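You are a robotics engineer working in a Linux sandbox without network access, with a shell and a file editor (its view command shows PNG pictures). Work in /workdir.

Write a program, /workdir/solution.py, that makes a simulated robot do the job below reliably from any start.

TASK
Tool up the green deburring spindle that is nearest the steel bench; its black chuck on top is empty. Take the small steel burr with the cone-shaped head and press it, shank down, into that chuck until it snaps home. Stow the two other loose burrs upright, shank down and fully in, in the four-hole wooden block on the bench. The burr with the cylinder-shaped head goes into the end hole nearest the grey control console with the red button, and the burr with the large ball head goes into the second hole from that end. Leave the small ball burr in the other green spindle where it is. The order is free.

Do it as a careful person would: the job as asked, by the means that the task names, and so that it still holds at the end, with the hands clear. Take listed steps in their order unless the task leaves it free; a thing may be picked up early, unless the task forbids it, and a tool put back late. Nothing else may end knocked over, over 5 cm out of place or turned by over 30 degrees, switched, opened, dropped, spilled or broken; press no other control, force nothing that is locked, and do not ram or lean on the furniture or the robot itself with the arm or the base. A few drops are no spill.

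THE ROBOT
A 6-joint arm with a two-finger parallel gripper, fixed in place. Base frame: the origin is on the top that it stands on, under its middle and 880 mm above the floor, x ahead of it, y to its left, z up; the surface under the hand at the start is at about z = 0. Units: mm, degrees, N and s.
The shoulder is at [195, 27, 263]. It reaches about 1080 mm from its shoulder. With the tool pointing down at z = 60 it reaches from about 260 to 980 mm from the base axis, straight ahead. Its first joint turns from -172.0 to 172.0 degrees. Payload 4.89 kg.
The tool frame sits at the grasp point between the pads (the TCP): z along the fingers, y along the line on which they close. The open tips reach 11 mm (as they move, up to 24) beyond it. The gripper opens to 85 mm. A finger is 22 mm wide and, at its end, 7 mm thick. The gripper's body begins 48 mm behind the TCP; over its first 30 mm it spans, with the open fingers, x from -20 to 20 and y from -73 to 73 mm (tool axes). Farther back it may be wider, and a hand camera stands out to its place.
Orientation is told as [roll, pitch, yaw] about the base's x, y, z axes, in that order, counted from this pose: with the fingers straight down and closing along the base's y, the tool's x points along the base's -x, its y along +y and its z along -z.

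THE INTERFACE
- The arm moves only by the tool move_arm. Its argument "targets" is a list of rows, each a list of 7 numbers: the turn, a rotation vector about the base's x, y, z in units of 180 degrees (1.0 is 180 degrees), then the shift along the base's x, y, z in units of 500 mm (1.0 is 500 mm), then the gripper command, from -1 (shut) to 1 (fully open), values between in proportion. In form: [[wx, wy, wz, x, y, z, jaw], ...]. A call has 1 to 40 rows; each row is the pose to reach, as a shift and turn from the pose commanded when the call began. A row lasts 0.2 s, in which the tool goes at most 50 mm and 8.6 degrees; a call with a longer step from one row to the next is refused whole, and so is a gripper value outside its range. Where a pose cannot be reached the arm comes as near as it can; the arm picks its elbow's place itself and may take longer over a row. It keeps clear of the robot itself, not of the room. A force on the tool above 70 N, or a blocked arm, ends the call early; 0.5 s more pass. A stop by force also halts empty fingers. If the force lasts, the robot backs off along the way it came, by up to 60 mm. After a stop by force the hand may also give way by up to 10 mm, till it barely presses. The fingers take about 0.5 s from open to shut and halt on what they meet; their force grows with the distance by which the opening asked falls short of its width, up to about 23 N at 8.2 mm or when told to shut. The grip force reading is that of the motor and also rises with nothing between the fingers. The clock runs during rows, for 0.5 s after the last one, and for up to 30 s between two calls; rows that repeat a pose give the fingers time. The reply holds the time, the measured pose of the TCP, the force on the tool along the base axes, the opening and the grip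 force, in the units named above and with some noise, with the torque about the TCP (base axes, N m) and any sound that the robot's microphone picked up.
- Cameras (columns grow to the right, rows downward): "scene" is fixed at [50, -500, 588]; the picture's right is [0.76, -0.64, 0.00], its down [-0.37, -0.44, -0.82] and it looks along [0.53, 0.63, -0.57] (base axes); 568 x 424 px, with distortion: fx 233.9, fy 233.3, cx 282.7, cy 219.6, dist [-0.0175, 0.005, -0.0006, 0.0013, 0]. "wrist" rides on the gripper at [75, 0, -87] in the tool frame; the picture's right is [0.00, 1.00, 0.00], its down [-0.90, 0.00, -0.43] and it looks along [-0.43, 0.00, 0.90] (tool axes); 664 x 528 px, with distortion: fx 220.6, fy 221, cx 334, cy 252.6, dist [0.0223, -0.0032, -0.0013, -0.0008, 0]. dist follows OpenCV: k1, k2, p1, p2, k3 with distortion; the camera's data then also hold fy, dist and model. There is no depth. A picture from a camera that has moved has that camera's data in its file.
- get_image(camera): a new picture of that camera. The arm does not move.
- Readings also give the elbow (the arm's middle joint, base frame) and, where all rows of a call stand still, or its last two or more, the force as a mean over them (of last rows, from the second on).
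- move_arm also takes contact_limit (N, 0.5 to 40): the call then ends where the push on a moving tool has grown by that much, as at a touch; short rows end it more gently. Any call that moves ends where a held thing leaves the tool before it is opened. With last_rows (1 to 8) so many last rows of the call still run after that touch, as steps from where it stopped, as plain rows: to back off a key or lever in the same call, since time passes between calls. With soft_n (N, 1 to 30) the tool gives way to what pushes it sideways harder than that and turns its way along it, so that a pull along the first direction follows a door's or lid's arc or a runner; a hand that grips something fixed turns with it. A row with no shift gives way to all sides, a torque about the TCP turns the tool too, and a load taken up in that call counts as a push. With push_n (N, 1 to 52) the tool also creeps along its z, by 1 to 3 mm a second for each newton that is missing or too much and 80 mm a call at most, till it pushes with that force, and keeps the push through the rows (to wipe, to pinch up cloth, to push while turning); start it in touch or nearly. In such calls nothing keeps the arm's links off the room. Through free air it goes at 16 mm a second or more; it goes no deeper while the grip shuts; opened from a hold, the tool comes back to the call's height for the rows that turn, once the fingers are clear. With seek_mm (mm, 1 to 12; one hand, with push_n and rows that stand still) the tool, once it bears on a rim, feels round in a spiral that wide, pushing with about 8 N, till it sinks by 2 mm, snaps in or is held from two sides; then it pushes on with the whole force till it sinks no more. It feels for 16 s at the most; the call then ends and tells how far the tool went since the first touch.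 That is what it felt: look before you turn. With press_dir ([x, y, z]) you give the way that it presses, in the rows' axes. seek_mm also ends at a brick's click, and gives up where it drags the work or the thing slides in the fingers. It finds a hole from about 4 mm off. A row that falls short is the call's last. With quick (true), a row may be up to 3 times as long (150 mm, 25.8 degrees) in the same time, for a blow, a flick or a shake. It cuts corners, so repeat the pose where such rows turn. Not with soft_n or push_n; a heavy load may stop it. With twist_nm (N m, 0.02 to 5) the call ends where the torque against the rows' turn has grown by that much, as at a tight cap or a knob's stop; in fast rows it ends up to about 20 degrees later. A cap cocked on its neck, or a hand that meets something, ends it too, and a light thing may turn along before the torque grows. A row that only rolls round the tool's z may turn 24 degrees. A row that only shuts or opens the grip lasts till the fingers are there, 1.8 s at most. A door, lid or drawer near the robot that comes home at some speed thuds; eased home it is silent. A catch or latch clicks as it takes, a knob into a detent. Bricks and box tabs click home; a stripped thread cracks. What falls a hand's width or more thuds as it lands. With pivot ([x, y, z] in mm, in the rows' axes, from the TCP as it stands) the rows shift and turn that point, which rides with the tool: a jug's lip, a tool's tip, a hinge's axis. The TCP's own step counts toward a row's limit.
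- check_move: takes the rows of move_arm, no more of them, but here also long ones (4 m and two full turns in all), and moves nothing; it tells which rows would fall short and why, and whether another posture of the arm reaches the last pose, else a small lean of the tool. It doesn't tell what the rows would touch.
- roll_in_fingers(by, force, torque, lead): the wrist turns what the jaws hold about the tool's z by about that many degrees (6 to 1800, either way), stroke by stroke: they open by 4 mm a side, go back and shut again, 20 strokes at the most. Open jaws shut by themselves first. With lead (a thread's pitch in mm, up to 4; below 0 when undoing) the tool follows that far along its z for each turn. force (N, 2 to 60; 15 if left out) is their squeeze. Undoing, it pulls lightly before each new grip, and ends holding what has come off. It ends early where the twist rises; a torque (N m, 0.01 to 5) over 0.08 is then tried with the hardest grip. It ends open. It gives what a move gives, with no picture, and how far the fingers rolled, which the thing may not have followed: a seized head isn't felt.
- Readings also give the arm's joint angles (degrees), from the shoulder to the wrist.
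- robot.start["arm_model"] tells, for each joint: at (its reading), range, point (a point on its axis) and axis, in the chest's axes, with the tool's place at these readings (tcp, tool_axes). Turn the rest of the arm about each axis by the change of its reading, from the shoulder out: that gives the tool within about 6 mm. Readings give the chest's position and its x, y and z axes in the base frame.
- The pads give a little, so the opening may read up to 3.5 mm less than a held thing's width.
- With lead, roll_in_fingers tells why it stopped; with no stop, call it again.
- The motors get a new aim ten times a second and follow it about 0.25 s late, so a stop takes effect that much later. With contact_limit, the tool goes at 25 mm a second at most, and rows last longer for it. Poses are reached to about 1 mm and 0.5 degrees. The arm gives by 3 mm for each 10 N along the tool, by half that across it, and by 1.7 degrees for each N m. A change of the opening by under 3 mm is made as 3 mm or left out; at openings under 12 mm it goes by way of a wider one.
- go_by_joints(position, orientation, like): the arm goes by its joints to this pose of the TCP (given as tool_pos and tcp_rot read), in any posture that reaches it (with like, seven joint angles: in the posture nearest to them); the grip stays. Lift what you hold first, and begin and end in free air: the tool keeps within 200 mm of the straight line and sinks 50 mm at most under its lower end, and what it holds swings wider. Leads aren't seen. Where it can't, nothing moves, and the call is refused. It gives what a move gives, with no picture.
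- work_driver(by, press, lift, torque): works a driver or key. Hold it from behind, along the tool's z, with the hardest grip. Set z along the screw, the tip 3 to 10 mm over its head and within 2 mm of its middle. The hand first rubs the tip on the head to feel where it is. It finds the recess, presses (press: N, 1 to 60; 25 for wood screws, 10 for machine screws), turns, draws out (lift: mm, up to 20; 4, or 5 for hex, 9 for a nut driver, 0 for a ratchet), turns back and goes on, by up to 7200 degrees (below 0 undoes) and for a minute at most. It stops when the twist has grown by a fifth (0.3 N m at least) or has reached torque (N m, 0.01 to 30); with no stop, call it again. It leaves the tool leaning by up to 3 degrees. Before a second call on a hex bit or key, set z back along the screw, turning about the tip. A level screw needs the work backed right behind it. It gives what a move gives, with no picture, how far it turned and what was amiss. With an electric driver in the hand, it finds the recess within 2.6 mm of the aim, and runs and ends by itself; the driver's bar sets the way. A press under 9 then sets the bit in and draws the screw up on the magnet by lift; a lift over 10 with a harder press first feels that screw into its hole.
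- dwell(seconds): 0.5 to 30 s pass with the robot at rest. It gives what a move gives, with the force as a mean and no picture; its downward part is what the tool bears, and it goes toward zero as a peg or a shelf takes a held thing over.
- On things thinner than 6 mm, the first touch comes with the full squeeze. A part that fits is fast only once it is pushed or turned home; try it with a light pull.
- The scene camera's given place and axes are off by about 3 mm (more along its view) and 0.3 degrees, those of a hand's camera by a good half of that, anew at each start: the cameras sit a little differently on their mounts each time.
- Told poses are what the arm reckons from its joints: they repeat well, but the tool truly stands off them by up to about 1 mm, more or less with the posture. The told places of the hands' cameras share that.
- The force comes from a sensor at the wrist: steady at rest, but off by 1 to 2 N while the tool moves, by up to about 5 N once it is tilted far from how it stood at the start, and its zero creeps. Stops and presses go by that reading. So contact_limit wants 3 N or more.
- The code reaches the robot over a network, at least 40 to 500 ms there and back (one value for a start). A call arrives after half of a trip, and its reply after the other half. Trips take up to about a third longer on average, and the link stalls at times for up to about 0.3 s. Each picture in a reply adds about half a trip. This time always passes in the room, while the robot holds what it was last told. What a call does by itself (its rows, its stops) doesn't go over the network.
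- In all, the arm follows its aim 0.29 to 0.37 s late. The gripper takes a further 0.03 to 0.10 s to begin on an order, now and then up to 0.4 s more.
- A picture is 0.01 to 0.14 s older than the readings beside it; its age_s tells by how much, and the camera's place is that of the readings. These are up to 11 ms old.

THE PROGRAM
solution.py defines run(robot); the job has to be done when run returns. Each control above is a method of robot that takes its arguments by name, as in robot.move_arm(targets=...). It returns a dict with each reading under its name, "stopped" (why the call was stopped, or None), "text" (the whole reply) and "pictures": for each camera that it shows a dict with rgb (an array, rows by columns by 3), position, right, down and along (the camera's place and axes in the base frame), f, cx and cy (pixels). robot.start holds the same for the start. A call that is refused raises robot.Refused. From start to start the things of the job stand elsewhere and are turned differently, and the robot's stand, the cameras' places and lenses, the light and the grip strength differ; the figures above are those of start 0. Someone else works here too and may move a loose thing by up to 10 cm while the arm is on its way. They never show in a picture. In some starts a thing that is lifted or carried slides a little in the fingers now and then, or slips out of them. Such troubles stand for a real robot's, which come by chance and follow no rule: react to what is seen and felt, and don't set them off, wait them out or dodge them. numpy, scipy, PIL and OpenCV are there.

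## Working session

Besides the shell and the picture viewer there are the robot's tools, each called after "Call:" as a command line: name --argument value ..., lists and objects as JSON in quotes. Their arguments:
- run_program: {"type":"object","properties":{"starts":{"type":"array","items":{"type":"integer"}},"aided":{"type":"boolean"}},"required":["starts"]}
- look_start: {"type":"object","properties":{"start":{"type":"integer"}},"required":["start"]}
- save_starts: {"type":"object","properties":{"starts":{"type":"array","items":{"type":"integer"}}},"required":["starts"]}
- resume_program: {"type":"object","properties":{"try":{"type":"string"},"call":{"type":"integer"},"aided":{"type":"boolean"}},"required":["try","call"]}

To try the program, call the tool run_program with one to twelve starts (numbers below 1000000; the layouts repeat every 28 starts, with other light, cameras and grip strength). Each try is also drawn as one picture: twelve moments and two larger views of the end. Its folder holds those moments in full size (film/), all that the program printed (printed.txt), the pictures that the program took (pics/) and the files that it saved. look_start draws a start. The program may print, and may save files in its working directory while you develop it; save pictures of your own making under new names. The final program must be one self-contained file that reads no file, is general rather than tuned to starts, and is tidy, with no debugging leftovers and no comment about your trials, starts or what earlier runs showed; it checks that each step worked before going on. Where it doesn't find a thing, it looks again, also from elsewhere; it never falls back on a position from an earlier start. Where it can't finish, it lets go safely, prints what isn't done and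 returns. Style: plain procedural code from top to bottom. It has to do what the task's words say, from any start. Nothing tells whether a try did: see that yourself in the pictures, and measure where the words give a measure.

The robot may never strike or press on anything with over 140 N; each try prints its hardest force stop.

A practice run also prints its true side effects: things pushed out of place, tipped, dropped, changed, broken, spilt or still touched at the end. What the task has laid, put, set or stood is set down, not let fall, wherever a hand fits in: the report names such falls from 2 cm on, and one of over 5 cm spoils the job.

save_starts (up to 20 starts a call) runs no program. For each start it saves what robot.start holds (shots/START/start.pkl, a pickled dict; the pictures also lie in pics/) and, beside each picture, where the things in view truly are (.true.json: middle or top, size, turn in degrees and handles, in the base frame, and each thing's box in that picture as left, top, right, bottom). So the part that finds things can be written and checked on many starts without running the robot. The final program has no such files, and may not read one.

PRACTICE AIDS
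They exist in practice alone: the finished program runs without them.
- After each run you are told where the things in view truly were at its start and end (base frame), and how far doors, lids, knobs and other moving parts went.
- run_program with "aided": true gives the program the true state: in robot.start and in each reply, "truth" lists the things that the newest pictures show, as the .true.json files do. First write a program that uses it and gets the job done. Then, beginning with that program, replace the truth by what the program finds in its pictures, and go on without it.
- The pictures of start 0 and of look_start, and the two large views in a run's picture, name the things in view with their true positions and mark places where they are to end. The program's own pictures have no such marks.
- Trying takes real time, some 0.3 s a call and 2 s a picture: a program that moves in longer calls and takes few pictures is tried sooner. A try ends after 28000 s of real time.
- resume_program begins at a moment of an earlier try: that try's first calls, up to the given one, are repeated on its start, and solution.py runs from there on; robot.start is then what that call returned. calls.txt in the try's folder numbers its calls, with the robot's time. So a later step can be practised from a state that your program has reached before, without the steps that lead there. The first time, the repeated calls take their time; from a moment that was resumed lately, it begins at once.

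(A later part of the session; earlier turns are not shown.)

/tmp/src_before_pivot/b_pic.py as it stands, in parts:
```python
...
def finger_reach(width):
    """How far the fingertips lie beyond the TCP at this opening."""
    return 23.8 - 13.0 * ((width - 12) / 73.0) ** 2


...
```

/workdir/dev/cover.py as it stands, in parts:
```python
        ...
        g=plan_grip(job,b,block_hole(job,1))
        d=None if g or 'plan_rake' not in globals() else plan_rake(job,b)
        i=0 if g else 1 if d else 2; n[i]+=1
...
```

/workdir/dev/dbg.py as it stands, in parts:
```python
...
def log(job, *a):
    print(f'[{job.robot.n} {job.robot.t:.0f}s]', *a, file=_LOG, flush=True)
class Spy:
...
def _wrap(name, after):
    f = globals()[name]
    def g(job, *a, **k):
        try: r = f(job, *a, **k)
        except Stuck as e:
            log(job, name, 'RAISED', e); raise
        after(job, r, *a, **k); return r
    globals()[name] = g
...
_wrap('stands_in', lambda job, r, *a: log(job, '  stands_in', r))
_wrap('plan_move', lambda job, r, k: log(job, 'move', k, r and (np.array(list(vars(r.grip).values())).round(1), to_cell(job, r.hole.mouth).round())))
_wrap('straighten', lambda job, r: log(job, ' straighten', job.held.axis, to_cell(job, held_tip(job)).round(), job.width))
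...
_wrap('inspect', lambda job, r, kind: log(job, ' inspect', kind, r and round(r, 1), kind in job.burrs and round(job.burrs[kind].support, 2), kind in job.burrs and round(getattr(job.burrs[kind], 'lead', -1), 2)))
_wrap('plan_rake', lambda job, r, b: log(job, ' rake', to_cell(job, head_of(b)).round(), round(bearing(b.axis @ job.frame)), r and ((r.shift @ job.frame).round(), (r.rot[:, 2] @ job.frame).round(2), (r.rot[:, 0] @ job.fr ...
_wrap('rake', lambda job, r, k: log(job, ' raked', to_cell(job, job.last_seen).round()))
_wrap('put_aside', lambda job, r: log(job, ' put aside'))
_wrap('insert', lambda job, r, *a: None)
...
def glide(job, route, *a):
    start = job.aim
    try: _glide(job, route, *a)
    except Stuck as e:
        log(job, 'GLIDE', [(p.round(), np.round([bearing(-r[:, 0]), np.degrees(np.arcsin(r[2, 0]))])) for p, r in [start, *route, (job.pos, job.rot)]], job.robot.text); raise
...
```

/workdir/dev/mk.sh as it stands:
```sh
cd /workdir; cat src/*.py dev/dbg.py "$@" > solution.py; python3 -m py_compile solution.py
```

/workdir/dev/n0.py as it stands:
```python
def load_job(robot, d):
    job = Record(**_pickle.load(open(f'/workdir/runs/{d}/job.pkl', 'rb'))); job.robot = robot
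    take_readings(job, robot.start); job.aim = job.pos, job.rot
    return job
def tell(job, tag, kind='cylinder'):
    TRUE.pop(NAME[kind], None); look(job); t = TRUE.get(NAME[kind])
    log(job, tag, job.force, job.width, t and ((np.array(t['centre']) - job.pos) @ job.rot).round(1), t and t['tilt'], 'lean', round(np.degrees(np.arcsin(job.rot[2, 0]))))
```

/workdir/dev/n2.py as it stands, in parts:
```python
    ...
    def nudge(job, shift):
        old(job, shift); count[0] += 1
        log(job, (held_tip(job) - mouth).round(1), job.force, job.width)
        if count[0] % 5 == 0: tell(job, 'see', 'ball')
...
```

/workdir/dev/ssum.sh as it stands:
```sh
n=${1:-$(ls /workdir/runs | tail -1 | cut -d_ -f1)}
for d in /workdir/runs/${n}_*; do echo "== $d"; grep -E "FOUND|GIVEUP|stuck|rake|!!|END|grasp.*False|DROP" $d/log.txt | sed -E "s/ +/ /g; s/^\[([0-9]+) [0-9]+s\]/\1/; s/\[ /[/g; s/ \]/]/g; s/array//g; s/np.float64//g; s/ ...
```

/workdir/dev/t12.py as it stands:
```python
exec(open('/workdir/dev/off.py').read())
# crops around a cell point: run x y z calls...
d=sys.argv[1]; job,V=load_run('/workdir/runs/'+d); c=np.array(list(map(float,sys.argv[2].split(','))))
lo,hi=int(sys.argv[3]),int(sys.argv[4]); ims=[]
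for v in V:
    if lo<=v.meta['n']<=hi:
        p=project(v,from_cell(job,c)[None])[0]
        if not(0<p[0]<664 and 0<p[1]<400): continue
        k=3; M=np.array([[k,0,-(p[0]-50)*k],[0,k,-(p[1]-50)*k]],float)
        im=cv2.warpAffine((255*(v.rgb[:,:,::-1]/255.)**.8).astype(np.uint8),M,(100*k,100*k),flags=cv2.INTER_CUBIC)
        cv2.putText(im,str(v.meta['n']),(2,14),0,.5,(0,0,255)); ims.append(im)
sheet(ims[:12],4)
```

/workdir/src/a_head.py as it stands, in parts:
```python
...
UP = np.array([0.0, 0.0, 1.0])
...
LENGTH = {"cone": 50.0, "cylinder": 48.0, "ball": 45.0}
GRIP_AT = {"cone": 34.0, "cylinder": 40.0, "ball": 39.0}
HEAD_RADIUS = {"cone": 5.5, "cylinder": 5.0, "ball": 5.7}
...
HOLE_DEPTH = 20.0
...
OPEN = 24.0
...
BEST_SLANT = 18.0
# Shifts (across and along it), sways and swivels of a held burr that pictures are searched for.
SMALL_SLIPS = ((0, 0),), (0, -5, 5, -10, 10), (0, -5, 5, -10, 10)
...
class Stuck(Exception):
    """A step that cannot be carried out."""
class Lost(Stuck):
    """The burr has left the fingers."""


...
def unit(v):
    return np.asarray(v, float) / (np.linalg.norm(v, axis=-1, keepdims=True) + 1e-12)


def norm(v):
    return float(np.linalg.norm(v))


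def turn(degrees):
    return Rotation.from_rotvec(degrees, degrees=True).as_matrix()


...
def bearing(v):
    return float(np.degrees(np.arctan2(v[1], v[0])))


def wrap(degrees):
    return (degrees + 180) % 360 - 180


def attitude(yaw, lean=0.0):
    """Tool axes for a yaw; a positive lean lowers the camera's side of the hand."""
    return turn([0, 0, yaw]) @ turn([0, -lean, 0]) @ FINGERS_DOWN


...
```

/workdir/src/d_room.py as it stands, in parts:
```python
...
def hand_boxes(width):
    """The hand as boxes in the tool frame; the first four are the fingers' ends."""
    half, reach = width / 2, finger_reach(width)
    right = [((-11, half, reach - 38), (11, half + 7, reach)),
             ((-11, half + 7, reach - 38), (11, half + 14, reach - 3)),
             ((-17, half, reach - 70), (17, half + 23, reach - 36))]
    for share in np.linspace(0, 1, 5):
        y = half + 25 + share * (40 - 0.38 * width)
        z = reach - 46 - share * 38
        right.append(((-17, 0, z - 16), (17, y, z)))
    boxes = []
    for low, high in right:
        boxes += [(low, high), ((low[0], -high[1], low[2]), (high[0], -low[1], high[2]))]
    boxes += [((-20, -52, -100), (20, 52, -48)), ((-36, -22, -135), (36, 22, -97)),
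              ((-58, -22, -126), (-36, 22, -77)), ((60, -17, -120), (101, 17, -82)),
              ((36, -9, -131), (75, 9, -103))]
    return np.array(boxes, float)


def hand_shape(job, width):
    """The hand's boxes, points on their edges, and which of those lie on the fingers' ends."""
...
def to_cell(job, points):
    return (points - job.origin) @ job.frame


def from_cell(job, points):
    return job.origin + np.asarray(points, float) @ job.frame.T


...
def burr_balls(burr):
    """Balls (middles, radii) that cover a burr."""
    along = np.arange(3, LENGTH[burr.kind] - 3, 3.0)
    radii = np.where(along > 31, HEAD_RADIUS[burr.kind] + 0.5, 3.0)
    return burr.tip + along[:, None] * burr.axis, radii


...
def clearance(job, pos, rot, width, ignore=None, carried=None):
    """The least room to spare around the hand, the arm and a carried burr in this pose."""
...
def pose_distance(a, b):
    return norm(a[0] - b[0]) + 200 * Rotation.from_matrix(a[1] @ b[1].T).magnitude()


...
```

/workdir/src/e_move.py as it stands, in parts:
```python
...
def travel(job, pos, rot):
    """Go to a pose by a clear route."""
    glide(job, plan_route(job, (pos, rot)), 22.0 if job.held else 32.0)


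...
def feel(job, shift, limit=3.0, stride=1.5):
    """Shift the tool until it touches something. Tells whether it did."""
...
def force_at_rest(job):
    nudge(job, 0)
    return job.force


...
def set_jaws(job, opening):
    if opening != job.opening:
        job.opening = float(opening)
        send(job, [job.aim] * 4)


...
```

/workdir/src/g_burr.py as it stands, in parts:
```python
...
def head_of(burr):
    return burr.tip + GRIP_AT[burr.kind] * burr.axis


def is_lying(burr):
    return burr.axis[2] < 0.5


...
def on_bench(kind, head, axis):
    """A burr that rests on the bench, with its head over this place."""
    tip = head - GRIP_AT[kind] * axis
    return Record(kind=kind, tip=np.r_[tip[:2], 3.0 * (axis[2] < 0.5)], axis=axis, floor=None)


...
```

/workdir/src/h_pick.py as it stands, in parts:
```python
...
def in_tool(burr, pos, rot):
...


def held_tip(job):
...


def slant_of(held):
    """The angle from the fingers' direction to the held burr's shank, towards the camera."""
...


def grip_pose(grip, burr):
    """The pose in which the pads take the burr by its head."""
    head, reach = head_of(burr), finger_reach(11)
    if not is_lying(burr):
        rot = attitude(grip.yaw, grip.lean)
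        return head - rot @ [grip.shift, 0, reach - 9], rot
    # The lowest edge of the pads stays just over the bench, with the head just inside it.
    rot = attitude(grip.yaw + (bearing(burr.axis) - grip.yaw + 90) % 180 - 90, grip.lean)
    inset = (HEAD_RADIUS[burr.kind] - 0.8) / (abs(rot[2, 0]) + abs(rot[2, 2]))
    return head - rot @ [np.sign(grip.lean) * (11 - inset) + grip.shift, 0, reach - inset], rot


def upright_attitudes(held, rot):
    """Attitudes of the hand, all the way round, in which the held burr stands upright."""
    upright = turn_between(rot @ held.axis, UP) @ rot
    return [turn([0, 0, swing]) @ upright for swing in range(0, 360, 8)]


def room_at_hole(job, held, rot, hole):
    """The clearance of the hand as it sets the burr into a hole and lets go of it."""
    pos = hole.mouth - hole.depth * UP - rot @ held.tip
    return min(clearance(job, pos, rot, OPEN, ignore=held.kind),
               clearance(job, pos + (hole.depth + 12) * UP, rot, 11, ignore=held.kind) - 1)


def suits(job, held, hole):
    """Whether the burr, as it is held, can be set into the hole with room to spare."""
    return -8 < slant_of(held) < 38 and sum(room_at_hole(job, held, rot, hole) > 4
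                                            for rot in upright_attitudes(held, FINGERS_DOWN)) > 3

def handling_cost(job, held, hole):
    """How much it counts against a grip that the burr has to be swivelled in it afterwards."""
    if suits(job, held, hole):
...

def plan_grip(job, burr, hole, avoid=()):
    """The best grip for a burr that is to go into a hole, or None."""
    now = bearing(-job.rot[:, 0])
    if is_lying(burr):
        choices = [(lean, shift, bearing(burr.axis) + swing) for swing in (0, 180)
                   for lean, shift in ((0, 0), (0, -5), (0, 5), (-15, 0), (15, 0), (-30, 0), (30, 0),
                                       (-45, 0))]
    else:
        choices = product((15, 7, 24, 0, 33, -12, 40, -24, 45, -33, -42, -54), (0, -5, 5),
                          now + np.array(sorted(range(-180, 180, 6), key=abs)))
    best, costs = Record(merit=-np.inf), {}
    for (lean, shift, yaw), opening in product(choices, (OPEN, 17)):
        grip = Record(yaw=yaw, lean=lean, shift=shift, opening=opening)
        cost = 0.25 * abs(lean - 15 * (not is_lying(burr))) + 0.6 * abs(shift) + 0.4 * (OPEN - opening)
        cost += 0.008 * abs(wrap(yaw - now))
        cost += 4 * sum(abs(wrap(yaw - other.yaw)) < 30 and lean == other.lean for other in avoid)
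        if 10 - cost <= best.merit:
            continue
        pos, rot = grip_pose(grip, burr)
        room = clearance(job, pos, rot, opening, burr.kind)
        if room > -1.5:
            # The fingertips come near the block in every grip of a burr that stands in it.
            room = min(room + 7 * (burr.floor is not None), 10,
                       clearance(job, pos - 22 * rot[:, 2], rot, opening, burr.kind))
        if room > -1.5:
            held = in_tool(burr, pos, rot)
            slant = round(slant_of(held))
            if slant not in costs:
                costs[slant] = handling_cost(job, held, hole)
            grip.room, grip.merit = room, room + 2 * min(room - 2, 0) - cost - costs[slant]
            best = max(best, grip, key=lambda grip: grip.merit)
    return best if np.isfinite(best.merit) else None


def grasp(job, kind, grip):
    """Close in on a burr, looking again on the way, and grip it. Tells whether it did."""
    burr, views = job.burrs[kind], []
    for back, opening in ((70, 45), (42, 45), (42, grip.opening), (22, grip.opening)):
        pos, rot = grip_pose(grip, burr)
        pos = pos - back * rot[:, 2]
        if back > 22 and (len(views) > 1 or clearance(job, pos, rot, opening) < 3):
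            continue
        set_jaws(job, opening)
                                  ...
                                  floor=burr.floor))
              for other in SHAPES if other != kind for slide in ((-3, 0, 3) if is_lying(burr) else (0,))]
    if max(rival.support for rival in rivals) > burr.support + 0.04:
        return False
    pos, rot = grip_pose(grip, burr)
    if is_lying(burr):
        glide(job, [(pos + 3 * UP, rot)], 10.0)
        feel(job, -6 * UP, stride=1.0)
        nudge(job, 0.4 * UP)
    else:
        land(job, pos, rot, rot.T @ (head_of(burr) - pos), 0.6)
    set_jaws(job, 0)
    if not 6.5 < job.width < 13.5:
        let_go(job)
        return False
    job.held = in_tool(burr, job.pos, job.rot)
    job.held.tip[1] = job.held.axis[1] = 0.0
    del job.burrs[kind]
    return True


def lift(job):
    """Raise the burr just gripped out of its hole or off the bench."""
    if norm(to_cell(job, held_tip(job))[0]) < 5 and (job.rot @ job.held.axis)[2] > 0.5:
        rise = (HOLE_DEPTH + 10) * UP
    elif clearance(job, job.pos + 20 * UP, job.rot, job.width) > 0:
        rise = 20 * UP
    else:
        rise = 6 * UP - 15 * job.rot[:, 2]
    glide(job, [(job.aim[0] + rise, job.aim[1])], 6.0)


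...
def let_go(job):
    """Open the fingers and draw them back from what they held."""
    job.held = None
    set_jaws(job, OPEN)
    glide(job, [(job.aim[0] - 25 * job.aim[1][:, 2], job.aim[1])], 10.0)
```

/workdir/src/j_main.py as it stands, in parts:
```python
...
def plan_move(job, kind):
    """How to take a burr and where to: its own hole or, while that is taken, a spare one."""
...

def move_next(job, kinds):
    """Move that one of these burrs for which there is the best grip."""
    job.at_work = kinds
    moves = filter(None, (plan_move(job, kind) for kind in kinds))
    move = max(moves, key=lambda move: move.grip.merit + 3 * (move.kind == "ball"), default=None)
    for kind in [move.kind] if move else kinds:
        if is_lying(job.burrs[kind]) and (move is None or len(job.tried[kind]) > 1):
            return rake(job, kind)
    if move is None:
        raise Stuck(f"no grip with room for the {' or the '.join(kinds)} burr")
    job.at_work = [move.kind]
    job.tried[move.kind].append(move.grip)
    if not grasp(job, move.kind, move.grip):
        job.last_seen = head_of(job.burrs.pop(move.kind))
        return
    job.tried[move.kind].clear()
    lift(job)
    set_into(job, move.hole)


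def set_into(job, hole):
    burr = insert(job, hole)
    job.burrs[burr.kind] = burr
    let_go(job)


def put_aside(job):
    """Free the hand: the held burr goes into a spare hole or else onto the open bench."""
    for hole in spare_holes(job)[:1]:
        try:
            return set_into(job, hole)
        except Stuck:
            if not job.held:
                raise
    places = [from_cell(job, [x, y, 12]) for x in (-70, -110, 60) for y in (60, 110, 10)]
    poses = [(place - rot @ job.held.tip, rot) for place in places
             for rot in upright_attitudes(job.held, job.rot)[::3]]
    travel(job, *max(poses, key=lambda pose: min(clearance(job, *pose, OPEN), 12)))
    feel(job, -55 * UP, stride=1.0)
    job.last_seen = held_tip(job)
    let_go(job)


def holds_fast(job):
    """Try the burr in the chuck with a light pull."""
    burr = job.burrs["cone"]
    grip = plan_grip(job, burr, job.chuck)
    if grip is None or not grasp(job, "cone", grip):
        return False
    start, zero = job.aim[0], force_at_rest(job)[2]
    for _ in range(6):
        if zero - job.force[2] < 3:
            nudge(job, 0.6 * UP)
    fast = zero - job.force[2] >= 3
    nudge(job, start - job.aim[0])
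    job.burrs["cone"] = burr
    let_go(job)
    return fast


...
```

View /tmp/a.png

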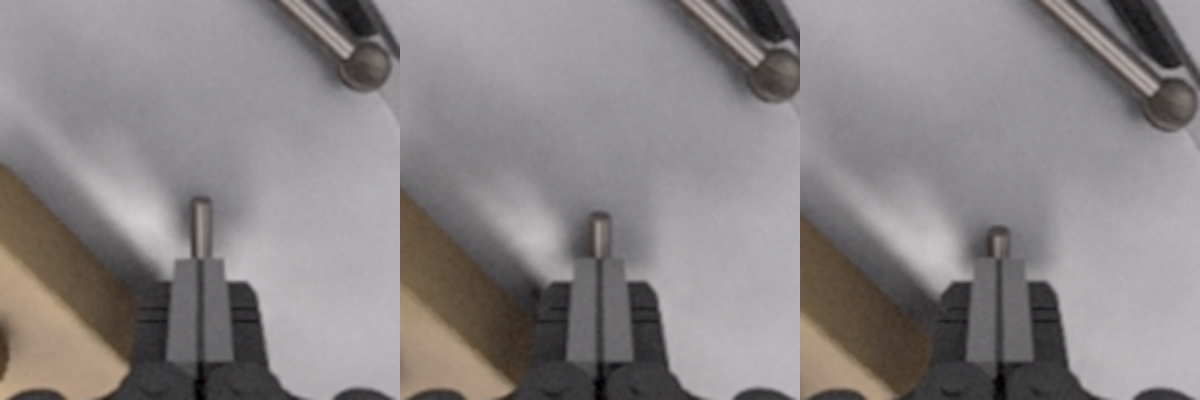

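```bash
cd /workdir && cat > dev/n4.py <<'EOF'
def run(robot):
    robot = Spy(robot); job = load_job(robot, '039_start2'); job.opening = 0; job.burrs = {}
    glide(job, [(job.aim[0] + 60 * UP, job.aim[1])])
    tipp = np.array([0, 0, finger_reach(0)])
    for yaw, zs in ((-90, (26, 23, 20, 16, 11, 6, 2)), (0, (26, 22, 2))):
        rot = attitude(bearing(job.frame[:, 0]) + yaw)
        travel(job, from_cell(job, [-45, 10, 60]) - rot @ tipp, rot)
        for z in zs:
            glide(job, [(from_cell(job, [-42, 10, z]) - rot @ tipp, rot)], 10.)
            t = feel(job, 22 * job.frame[:, 0], 3.0, 0.7); force_at_rest(job)
            log(job, yaw, z, t, to_cell(job, job.pos + job.rot @ tipp).round(1), job.force)
            glide(job, [(from_cell(job, [-42, 10, z]) - rot @ tipp, rot)], 10.)
    base = attitude(bearing(job.frame[:, 0]) - 90)
    for name, axis in (('lean', 1), ('roll', 0)):
        for a in (0, 15, 30, 42) if axis else (15, 25, 35):
            rot = turn(a * base[:, axis] * (1 if axis else 1)) @ base
            low = np.r_[-np.sign(rot[2, :2].round(2)) * (11, 7), finger_reach(0)]
            try:
                travel(job, from_cell(job, [-75, 20, 8]) - rot @ low, rot)
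                t = feel(job, -14 * UP, 3.0, .7); force_at_rest(job)
                log(job, name, a, t, to_cell(job, job.pos + job.rot @ low).round(1), job.force)
                glide(job, [(job.aim[0] + 30 * UP, rot)], 10.)
            except Stuck as e: log(job, name, a, e)
EOF
sh dev/mk.sh dev/n0.py dev/n4.py
```

```text
(no output)
```

Call:
resume_program --try "039_start2" --call 290 --aided true

```text
start 2: the program ran to its end; ended at 1032 s after 63 calls; force stops 0; side effects: burr cone tipped; picture: runs/041_start2/film.png
truly, at the start (base frame, mm): near spindle chuck middle [428.0, -44.0, 273.0], turned to 0.0 degrees (shut 0.0, open 360.0); cylinder burr middle [189.0, -300.0, 4.0], turned -90.0 degrees; fourth burr hole top [270.0, -369.0, 8.0], turned -90.0 degrees; large ball burr middle [114.0, -300.0, 23.0], turned -176.0 degrees; third burr hole top [270.0, -333.0, 8.0], turned -90.0 degrees; near spindle nose middle [428.0, -44.0, 204.0], turned to 0.0 degrees (shut -4.0, open 4.0)
truly, at the end (base frame, mm): near spindle chuck middle [428.0, -44.0, 273.0], turned to 0.0 degrees (shut 0.0, open 360.0); cylinder burr middle [255.0, -256.0, 32.0], turned 33.0 degrees; fourth burr hole top [270.0, -369.0, 8.0], turned -90.0 degrees; third burr hole top [270.0, -333.0, 8.0], turned -90.0 degrees; cone burr middle [307.0, -297.0, 5.0], turned -40.0 degrees; near spindle switch middle [219.0, -465.0, 110.0], turned to 0.0 degrees (shut 0.0, open 80.0); far spindle switch middle [219.0, -540.0, 110.0], turned to 0.0 degrees (shut 0.0, open 80.0); near brush switch middle [219.0, -615.0, 110.0], turned to 0.0 degrees (shut 0.0, open 80.0); near spindle nose middle [428.0, -44.0, 204.0], turned to 0.0 degrees (shut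 -4.0, open 4.0); green parts tray middle [40.0, -625.0, 20.0], turned -91.0 degrees; far brush switch middle [219.0, -690.0, 110.0], turned to 0.0 degrees (shut 0.0, open 80.0); far spindle air hose middle [573.0, -104.0, -93.0]; float air hose middle [575.0, -101.0, -102.0]
truly, parts that move: near spindle chuck turns from 0 (shut) to 360 (open) degrees: 0 at the start, 0 to 0 on the way, 0 at the end; near spindle nose turns from -4 (shut) to 4 (open) degrees: 0 at the start, 0 to 0 on the way, 0 at the end; near spindle switch turns from 0 (shut) to 80 (open) degrees: 0 at the start, 0 to 0 on the way, 0 at the end; far spindle switch turns from 0 (shut) to 80 (open) degrees: 0 at the start, 0 to 0 on the way, 0 at the end; near brush switch turns from 0 (shut) to 80 (open) degrees: 0 at the start, 0 to 0 on the way, 0 at the end; far brush switch turns from 0 (shut) to 80 (open) degrees: 0 at the start, 0 to 0 on the way, 0 at the end
```

```bash
cd /workdir && cat runs/041_start2/log.txt | cut -c1-170
```

```text
[5 891s] -90 26 True [-25.9   9.9  26. ] [-0.5  1.2 -1.1]
[9 901s] -90 23 True [-26.    9.8  23. ] [-0.9  0.7 -0.9]
[13 910s] -90 20 True [-31.1  10.   20.2] [-0.5 -1.1 -0.8]
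[17 919s] -90 16 True [-32.2  10.2  15.6] [-0.5  0.  -1.6]
[21 927s] -90 11 True [-32.3   9.8  10.9] [-0.6  0.6 -0.7]
[25 935s] -90 6 True [-32.3   9.9   5.8] [ 0.   0.1 -0.9]
[29 944s] -90 2 True [-32.3  10.1   1.8] [-0.5  0.6 -0.9]
[34 961s] 0 26 True [-30.8   9.9  25.8] [-0.6 -0.2 -0.6]
[38 970s] 0 22 True [-30.9  10.1  22.2] [-0.4  0.4 -1.6]
[42 980s] 0 2 True [-30.9   9.9   1.9] [-1.1  0.5 -0.4]
[46 993s] lean 0 True [-74.8  19.7   0.3] [-0.5  0.2  0.1]
[50 1002s] lean 15 True [-74.6  20.1   0. ] [ 0.6  1.3 -1.9]
[51 1004s] lean 30 no room for the hand where it is to go
[51 1004s] lean 42 no room for the hand where it is to go
[54 1012s] roll 15 True [-74.9  19.8  -0.7] [-0.4  0.5  0.5]
[58 1021s] roll 25 True [-74.7  20.   -1.3] [-0.4  1.5  1.2]
[62 1030s] roll 35 True [-75.3  20.1  -0.5] [0.1 0.  1.2]
```

```bash
cd /workdir && rm src/h_rake.py && python3 - <<'EOF'
p='/workdir/src/d_room.py'; s=open(p).read()
s=s.replace("""    right = [((-11, half, reach - 38), (11, half + 7, reach)),
             ((-11, half + 7, reach - 38), (11, half + 14, reach - 3)),""","""    right = [((-11, half, reach - 38), (11, half + 6.5, reach)),
             ((-11, half + 6.5, reach - 38), (11, half + 12.5, reach - 6)),""")
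open(p,'w').write(s)

p='/workdir/src/h_pick.py'; s=open(p).read()
old=s[s.index("def grip_pose("):s.index("def upright_attitudes")]
new='''def grip_pose(grip, burr):
    """The pose in which the pads take the burr, at the grip's distance from its tip."""
    spot, reach = burr.tip + grip.at * burr.axis, finger_reach(grip.width)
    if not is_lying(burr):
        rot = attitude(grip.yaw, grip.lean)
        return spot - rot @ [grip.shift, 0, reach - 9], rot
    # The lowest edge of the pads stays just over the bench, with the burr just inside it.
    rot = attitude(grip.yaw + wrap(2 * (bearing(burr.axis) + grip.skew - grip.yaw)) / 2, grip.lean)
    radius = HEAD_RADIUS[burr.kind] if grip.at > 31 else 3.0
    inset = (radius - 0.8) / (abs(rot[2, 0]) + abs(rot[2, 2]))
    return spot - rot @ [np.sign(grip.lean) * (11 - inset) + grip.shift, 0, reach - inset], rot


def head_grip(kind, yaw, lean, shift=0, opening=OPEN):
    return Record(at=GRIP_AT[kind], width=11, skew=0, yaw=yaw, lean=lean, shift=shift, opening=opening)


def room_to_grip(job, grip, burr):
    """The clearance of the hand in a grip and on its way there."""
    pos, rot = grip_pose(grip, burr)
    # The fingertips have to come near what the burr stands in or lies on.
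    room = clearance(job, pos + 3 * UP * is_lying(burr), rot, grip.opening, burr.kind)
    if room < -1.5:
        return room
    return min(room + 7 * (burr.floor is not None), 10,
               clearance(job, pos - 22 * rot[:, 2], rot, grip.opening, burr.kind))


'''
s=s.replace(old,new)
old=s[s.index("def plan_grip("):s.index("def grasp(")]
new='''def plan_grip(job, burr, hole, avoid=()):
    """The best grip by the head for a burr that is to go into a hole, or None."""
    now = bearing(-job.rot[:, 0])
    if is_lying(burr):
        choices = product(LOW_GRIPS, bearing(burr.axis) + np.array([0, 180]))
    else:
        choices = product(product((15, 7, 24, 0, 33, -12, 40, -24, 45, -33, -42, -54), (0, -5, 5)),
                          now + np.array(sorted(range(-180, 180, 6), key=abs)))
    best, costs = Record(merit=-np.inf), {}
    for ((lean, shift), yaw), opening in product(choices, (OPEN, 17)):
        grip = head_grip(burr.kind, yaw, lean, shift, opening)
        cost = 0.25 * abs(lean - 15 * (not is_lying(burr))) + 0.6 * abs(shift) + 0.4 * (OPEN - opening)
        cost += 0.008 * abs(wrap(yaw - now))
        cost += 4 * sum(abs(wrap(yaw - other.yaw)) < 30 and lean == other.lean for other in avoid)
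        room = room_to_grip(job, grip, burr) if 10 - cost > best.merit else -np.inf
        if room > -1.5:
            held = in_tool(burr, *grip_pose(grip, burr))
            slant = round(slant_of(held))
            if slant not in costs:
                costs[slant] = handling_cost(job, held, hole)
            grip.merit = room + 2 * min(room - 2, 0) - cost - costs[slant]
            best = max(best, grip, key=lambda grip: grip.merit)
    return best if np.isfinite(best.merit) else None


def plan_pinch(job, burr):
    """The best grip anywhere on a lying burr, across it or from end to end, or None."""
    length, pinches = LENGTH[burr.kind], []
    holds = [(length / 2, length, 90, length + 8)]
    holds += [(at, width, skew, width + gap) for at, width in ((3, 6), (14, 6), (GRIP_AT[burr.kind], 11))
              for skew, gap in ((0, 6), (0, 13), (-20, 13), (20, 13), (-40, 28), (40, 28))]
    for (at, width, skew, opening), (lean, shift), swing in product(
            holds, LOW_GRIPS + ((0, -7.5), (0, 7.5)), (0, 180)):
        grip = Record(at=at, width=width, skew=skew, yaw=bearing(burr.axis) + skew + swing,
                      lean=lean, shift=shift, opening=opening)
        room = room_to_grip(job, grip, burr)
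        if room > -1.5 and clearance(job, *grip_pose(grip, burr), opening) > min(room, 0) - 3.1:
            grip.merit = min(room, 5) - 0.2 * abs(shift) - 0.03 * abs(lean) - 0.04 * abs(skew)
            pinches.append(grip)
    return max(pinches, key=lambda grip: grip.merit, default=None)


'''
s=s.replace(old,new)
open(p,'w').write(s)
p='/workdir/src/a_head.py'; s=open(p).read()
s=s.replace("# Shifts (across and along it)","# Leans of the hand and shifts along the pads with which a lying burr may be gripped.\nLOW_GRIPS = (0, 0), (0, -5), (0, 5), (-15, 0), (15, 0), (-30, 0), (30, 0), (-45, 0), (45, 0)\n# Shifts (across and along it)")
open(p,'w').write(s)
EOF
sed -i "s/'plan_rake' not in globals() else plan_rake/0 else plan_pinch/; /arrowedLine/d; s/^        i=0 if g else.*/&\n        if d: print(d.at,d.skew,d.lean,d.shift,d.opening,round(d.merit),end='; ')/" dev/cover.py
time python3 dev/cover.py 7 0
```

```text
39.0 -20 30 0 24 2; 3 0 15 0 12 5; 3 -20 30 0 19 1; 22.5 90 -45 0 53.0 -2; 3 20 0 0 19 4; 3 0 0 0 12 5; 3 -20 30 0 19 0; 3 0 0 0 12 5; 3 0 15 0 12 5; 3 0 0 0 12 5; 3 40 0 -7.5 34 2; 3 0 -30 0 12 4; 3 0 0 0 12 5; 39.0 40 15 0 39 3; 3 0 -15 0 12 5; 3 0 0 0 12 5; 3 -20 -30 0 19 3; 3 0 0 0 12 3; 3 0 15 0 12 5; 3 0 -15 0 12 5; 22.5 90 30 0 53.0 -3; 3 0 15 0 12 5; 3 0 -30 0 12 2; 3 0 -15 0 12 5; 3 0 0 0 12 5; 14 0 30 0 12 4; 14 -20 30 0 19 -2; 14 0 30 0 12 0; 39.0 -20 -30 0 24 -2; 7 [108, 29, 13] 65s
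39.0 40 0 -7.5 39 -1; 14 20 -30 0 19 1; 3 -40 0 -7.5 34 0; 3 0 15 0 12 5; 14 0 30 0 12 4; 3 0 -30 0 12 4; 3 0 0 0 12 5; 39.0 40 0 -7.5 39 2; 3 0 30 0 12 4; 3 40 -30 0 34 2; 22.5 90 0 -7.5 53.0 -2; 3 0 0 0 12 5; 3 -20 -15 0 19 4; 3 0 -15 0 12 5; 3 -20 -15 0 19 4; 3 0 0 0 12 5; 22.5 90 0 -7.5 53.0 -1; 3 -40 -30 0 34 2; 3 0 0 -7.5 12 3; 14 40 -30 0 34 2; 3 0 30 0 12 -1; 3 0 -15 0 12 5; 3 0 0 0 12 5; 3 40 -15 0 34 3; 3 0 0 0 12 5; 3 0 15 0 12 5; 39.0 40 0 -7.5 39 -3; 3 -20 -30 0 19 3; 22.5 90 0 -7.5 53.0 -3; 3 0 0 0 12 5; 0 [107, 30, 13] 62s
real	2m8.424s
user	2m7.016s
sys	0m0.198s
```

View /tmp/a.png

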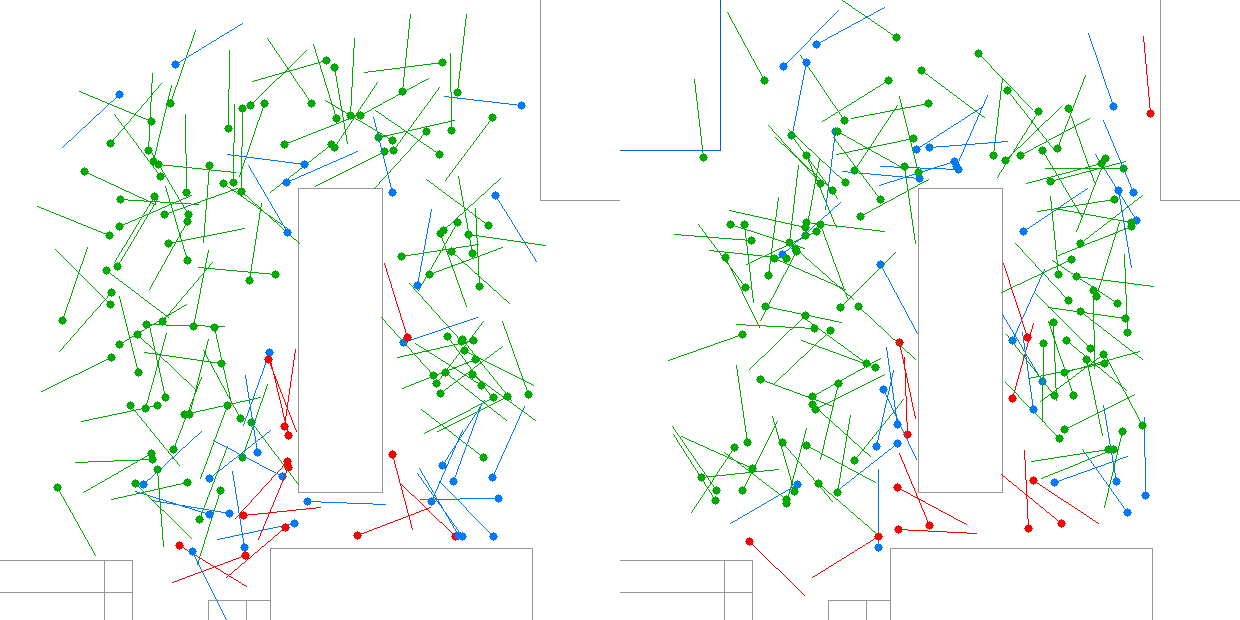

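```bash
cd /workdir && python3 - <<'EOF'
p='/workdir/src/h_pick.py'; s=open(p).read()
s=s.replace("    holds = [(length / 2, length, 90, length + 8)]\n","    holds = [(length / 2, length, skew, length + 8) for skew in (90, 82, 98, 72, 108)]\n")
s=s.replace("""        nudge(job, 0.4 * UP)
""","""        nudge(job, (finger_reach(grip.width) - finger_reach(grip.opening) + 0.2) * UP)
""")
s=s.replace("""    if not 6.5 < job.width < 13.5:
        let_go(job)
        return False
    job.held = in_tool(burr, job.pos, job.rot)
    job.held.tip[1] = job.held.axis[1] = 0.0
""","""    if job.width < grip.width - 4:
        let_go(job)
        return False
    job.held = in_tool(burr, job.pos, job.rot)
    if abs(grip.skew) < 45:
        job.held.tip[1], job.held.axis = 0.0, unit(job.held.axis * [1, 0, 1])
""")
s=s.replace("""    set_jaws(job, OPEN)
    glide(job, [(job.aim[0] - 25 * job.aim[1][:, 2], job.aim[1])], 10.0)
""","""    set_jaws(job, min(job.width + 13, 85))
    glide(job, [(job.aim[0] - 25 * job.aim[1][:, 2], job.aim[1])], 10.0)


def lay_down(job, attitudes):
    \"\"\"Set the held burr down on the open bench, where there is room to take it up again.\"\"\"
    kind, (spots, sizes), choices = job.held.kind, burr_balls(job.held), []
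    for x, y, rot in product((-65, -100, -135, 58), (15, 55, 105, -25), attitudes):
        low = min((spots @ rot[2] - sizes).min(), (hand_shape(job, job.width)[1] @ rot[2]).min())
        pos = from_cell(job, [x, y, 12 - low]) - rot @ spots.mean(0) * [1, 1, 0]
        laid = on_bench(kind, pos + rot @ head_of(job.held), rot @ job.held.axis)
        rooms = [room_to_grip(job, head_grip(kind, bearing(laid.axis) + swing, 0), laid)
                 for swing in (0, 180)]
        merit = min(clearance(job, pos, rot, job.width + 13, carried=job.held), 6) + max(rooms)
        choices.append((merit - 0.005 * pose_distance((pos, rot), job.aim), pos, rot))
    travel(job, *max(choices, key=lambda choice: choice[0])[1:])
    feel(job, -55 * UP, stride=1.0)
    job.last_seen = job.pos + job.rot @ head_of(job.held)
    let_go(job)
""")
s=s.replace("""    if norm(to_cell(job, held_tip(job))[0]) < 5 and (job.rot @ job.held.axis)[2] > 0.5:
        rise = (HOLE_DEPTH + 10) * UP
    elif clearance(job, job.pos + 20 * UP, job.rot, job.width) > 0:
        rise = 20 * UP
    else:
        rise = 6 * UP - 15 * job.rot[:, 2]
""","""    if abs(to_cell(job, held_tip(job))[0]) < 5 and (job.rot @ job.held.axis)[2] > 0.5:
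        rise = (HOLE_DEPTH + 10) * UP
    elif clearance(job, job.pos + 20 * UP, job.rot, job.width) > 0:
        rise = 20 * UP
    else:
        rise = 6 * UP - 15 * job.rot[:, 2]
""")
open(p,'w').write(s)

p='/workdir/src/j_main.py'; s=open(p).read()
old=s[s.index("def move_next("):s.index("def set_into")]
new='''def take(job, kind, grip):
    """Grip a burr and lift it. Where that fails, the burr has to be found anew."""
    job.at_work = [kind]
    job.tried[kind].append(grip)
    if not grasp(job, kind, grip):
        job.last_seen = head_of(job.burrs.pop(kind))
        raise Lost(f"the {kind} burr was not where it had been seen")
    job.tried[kind].clear()
    lift(job)


def move_next(job, kinds):
    """Move the burr that has the best grip; one that lies awkwardly is first laid in the open."""
    job.at_work = kinds
    moves = filter(None, (plan_move(job, kind) for kind in kinds))
    move = max(moves, key=lambda move: move.grip.merit + 3 * (move.kind == "ball"), default=None)
    if move:
        take(job, move.kind, move.grip)
        return set_into(job, move.hole)
    for kind in kinds:
        pinch = is_lying(job.burrs[kind]) and plan_pinch(job, job.burrs[kind], job.tried[kind])
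        if pinch:
            job.patience[kind] -= 1
            take(job, kind, pinch)
            return lay_down(job, [turn([0, 0, swing]) @ job.rot for swing in range(0, 360, 30)])
    raise Stuck(f"no grip with room for the {' or the '.join(kinds)} burr")


'''
s=s.replace(old,new)
old=s[s.index("    places = [from_cell(job, [x, y, 12])"):s.index("def holds_fast")]
s=s.replace(old,"    lay_down(job, upright_attitudes(job.held, job.rot)[::4] + [job.rot])\n\n\n")
open(p,'w').write(s)
p='/workdir/src/h_pick.py'; s=open(p).read()
s=s.replace("def plan_pinch(job, burr):","def plan_pinch(job, burr, avoid=()):")
s=s.replace("""- 0.04 * abs(skew)
""","""- 0.04 * abs(skew)
            grip.merit -= 4 * sum(other.at == at for other in avoid)
""")
open(p,'w').write(s)
p='/workdir/src/a_head.py'; s=open(p).read()
s=s.replace('"""The burr has left the fingers."""','"""The burr is not in the fingers, or not where it was thought to be."""')
open(p,'w').write(s)

p='/workdir/dev/dbg.py'; s=open(p).read()
i=s.index("_wrap('plan_rake'"); j=s.index("_wrap('put_aside'")
s=s[:i]+"""_wrap('plan_pinch', lambda job, r, b, *a: log(job, ' pinch', to_cell(job, head_of(b)).round(), round(bearing(b.axis @ job.frame)), r and (r.at, r.skew, r.lean, r.shift, r.opening, round(r.merit, 1))))
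_wrap('lay_down', lambda job, r, k: log(job, ' laid', to_cell(job, job.last_seen).round()))
"""+s[j:]
s=s.replace("(np.array(list(vars(r.grip).values())).round(1), to_cell","(np.array([r.grip.yaw, r.grip.lean, r.grip.shift, r.grip.opening, r.grip.merit]).round(1), to_cell")
open(p,'w').write(s)
EOF
sed -i 's/FOUND|GIVEUP|stuck|rake|/FOUND|GIVEUP|stuck|pinch|laid|/' dev/ssum.sh
grep -n "FOUND\|DROP" runs/039_start5/log.txt | cut -c1-60 | head -30; python3 dev/t12.py 039_start5 27,44,24 207 230; cp /tmp/a.png /tmp/b.png;  python3 dev/t12.py 039_start5 3,-24,33 139 160; python3 -c "
import cv2,numpy as np
cv2.imwrite('/tmp/a.png',np.vstack([cv2.imread('/tmp/b.png')[:300],cv2.imread('/tmp/a.png')[:300]]))"; cp /tmp/a.png /tmp/b.png; python3 dev/t12.py 039_start2 97,58,5 62 102; python3 -c "
import cv2,numpy as np
cv2.imwrite('/tmp/a.png',np.vstack([cv2.imread('/tmp/b.png'),cv2.imread('/tmp/a.png')[:300]]))"
```

```text
7:[39 114s] DROP ball [-25.  77.  55.]
10:[54 142s] DROP cylinder [ 3. 14. 42.]
13:[67 175s] DROP cone [35. 43. 80.]
16:[75 195s] FOUND ball (array([-26.,  77.,  23.]), -86, np.
19:[87 222s] DROP ball [ 4. -1. 42.]
22:[95 242s] FOUND cylinder (array([-65.,   4.,   4.]), 8, n
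25:[109 271s] DROP cylinder [-42.  73.  80.]
30:[126 323s] FOUND cone (array([35., 42., 25.]), 134, np.fl
35:[138 355s] DROP (slip)
51:[185 568s] FOUND ball None true (array([  3., -24.,  33.]
55:[192 594s] FOUND cylinder (array([-73.,  41.,   5.]), -15
60:[206 624s] DROP (slip)
76:[251 819s] FOUND cone None true (array([27., 44., 24.]), 
80:[258 846s] FOUND cylinder (array([-56.,  18.,   4.]), 10,
83:[273 886s] DROP cylinder [40. 62. 42.]
99:[321 1093s] FOUND cylinder None true (array([18., 64., 31
```

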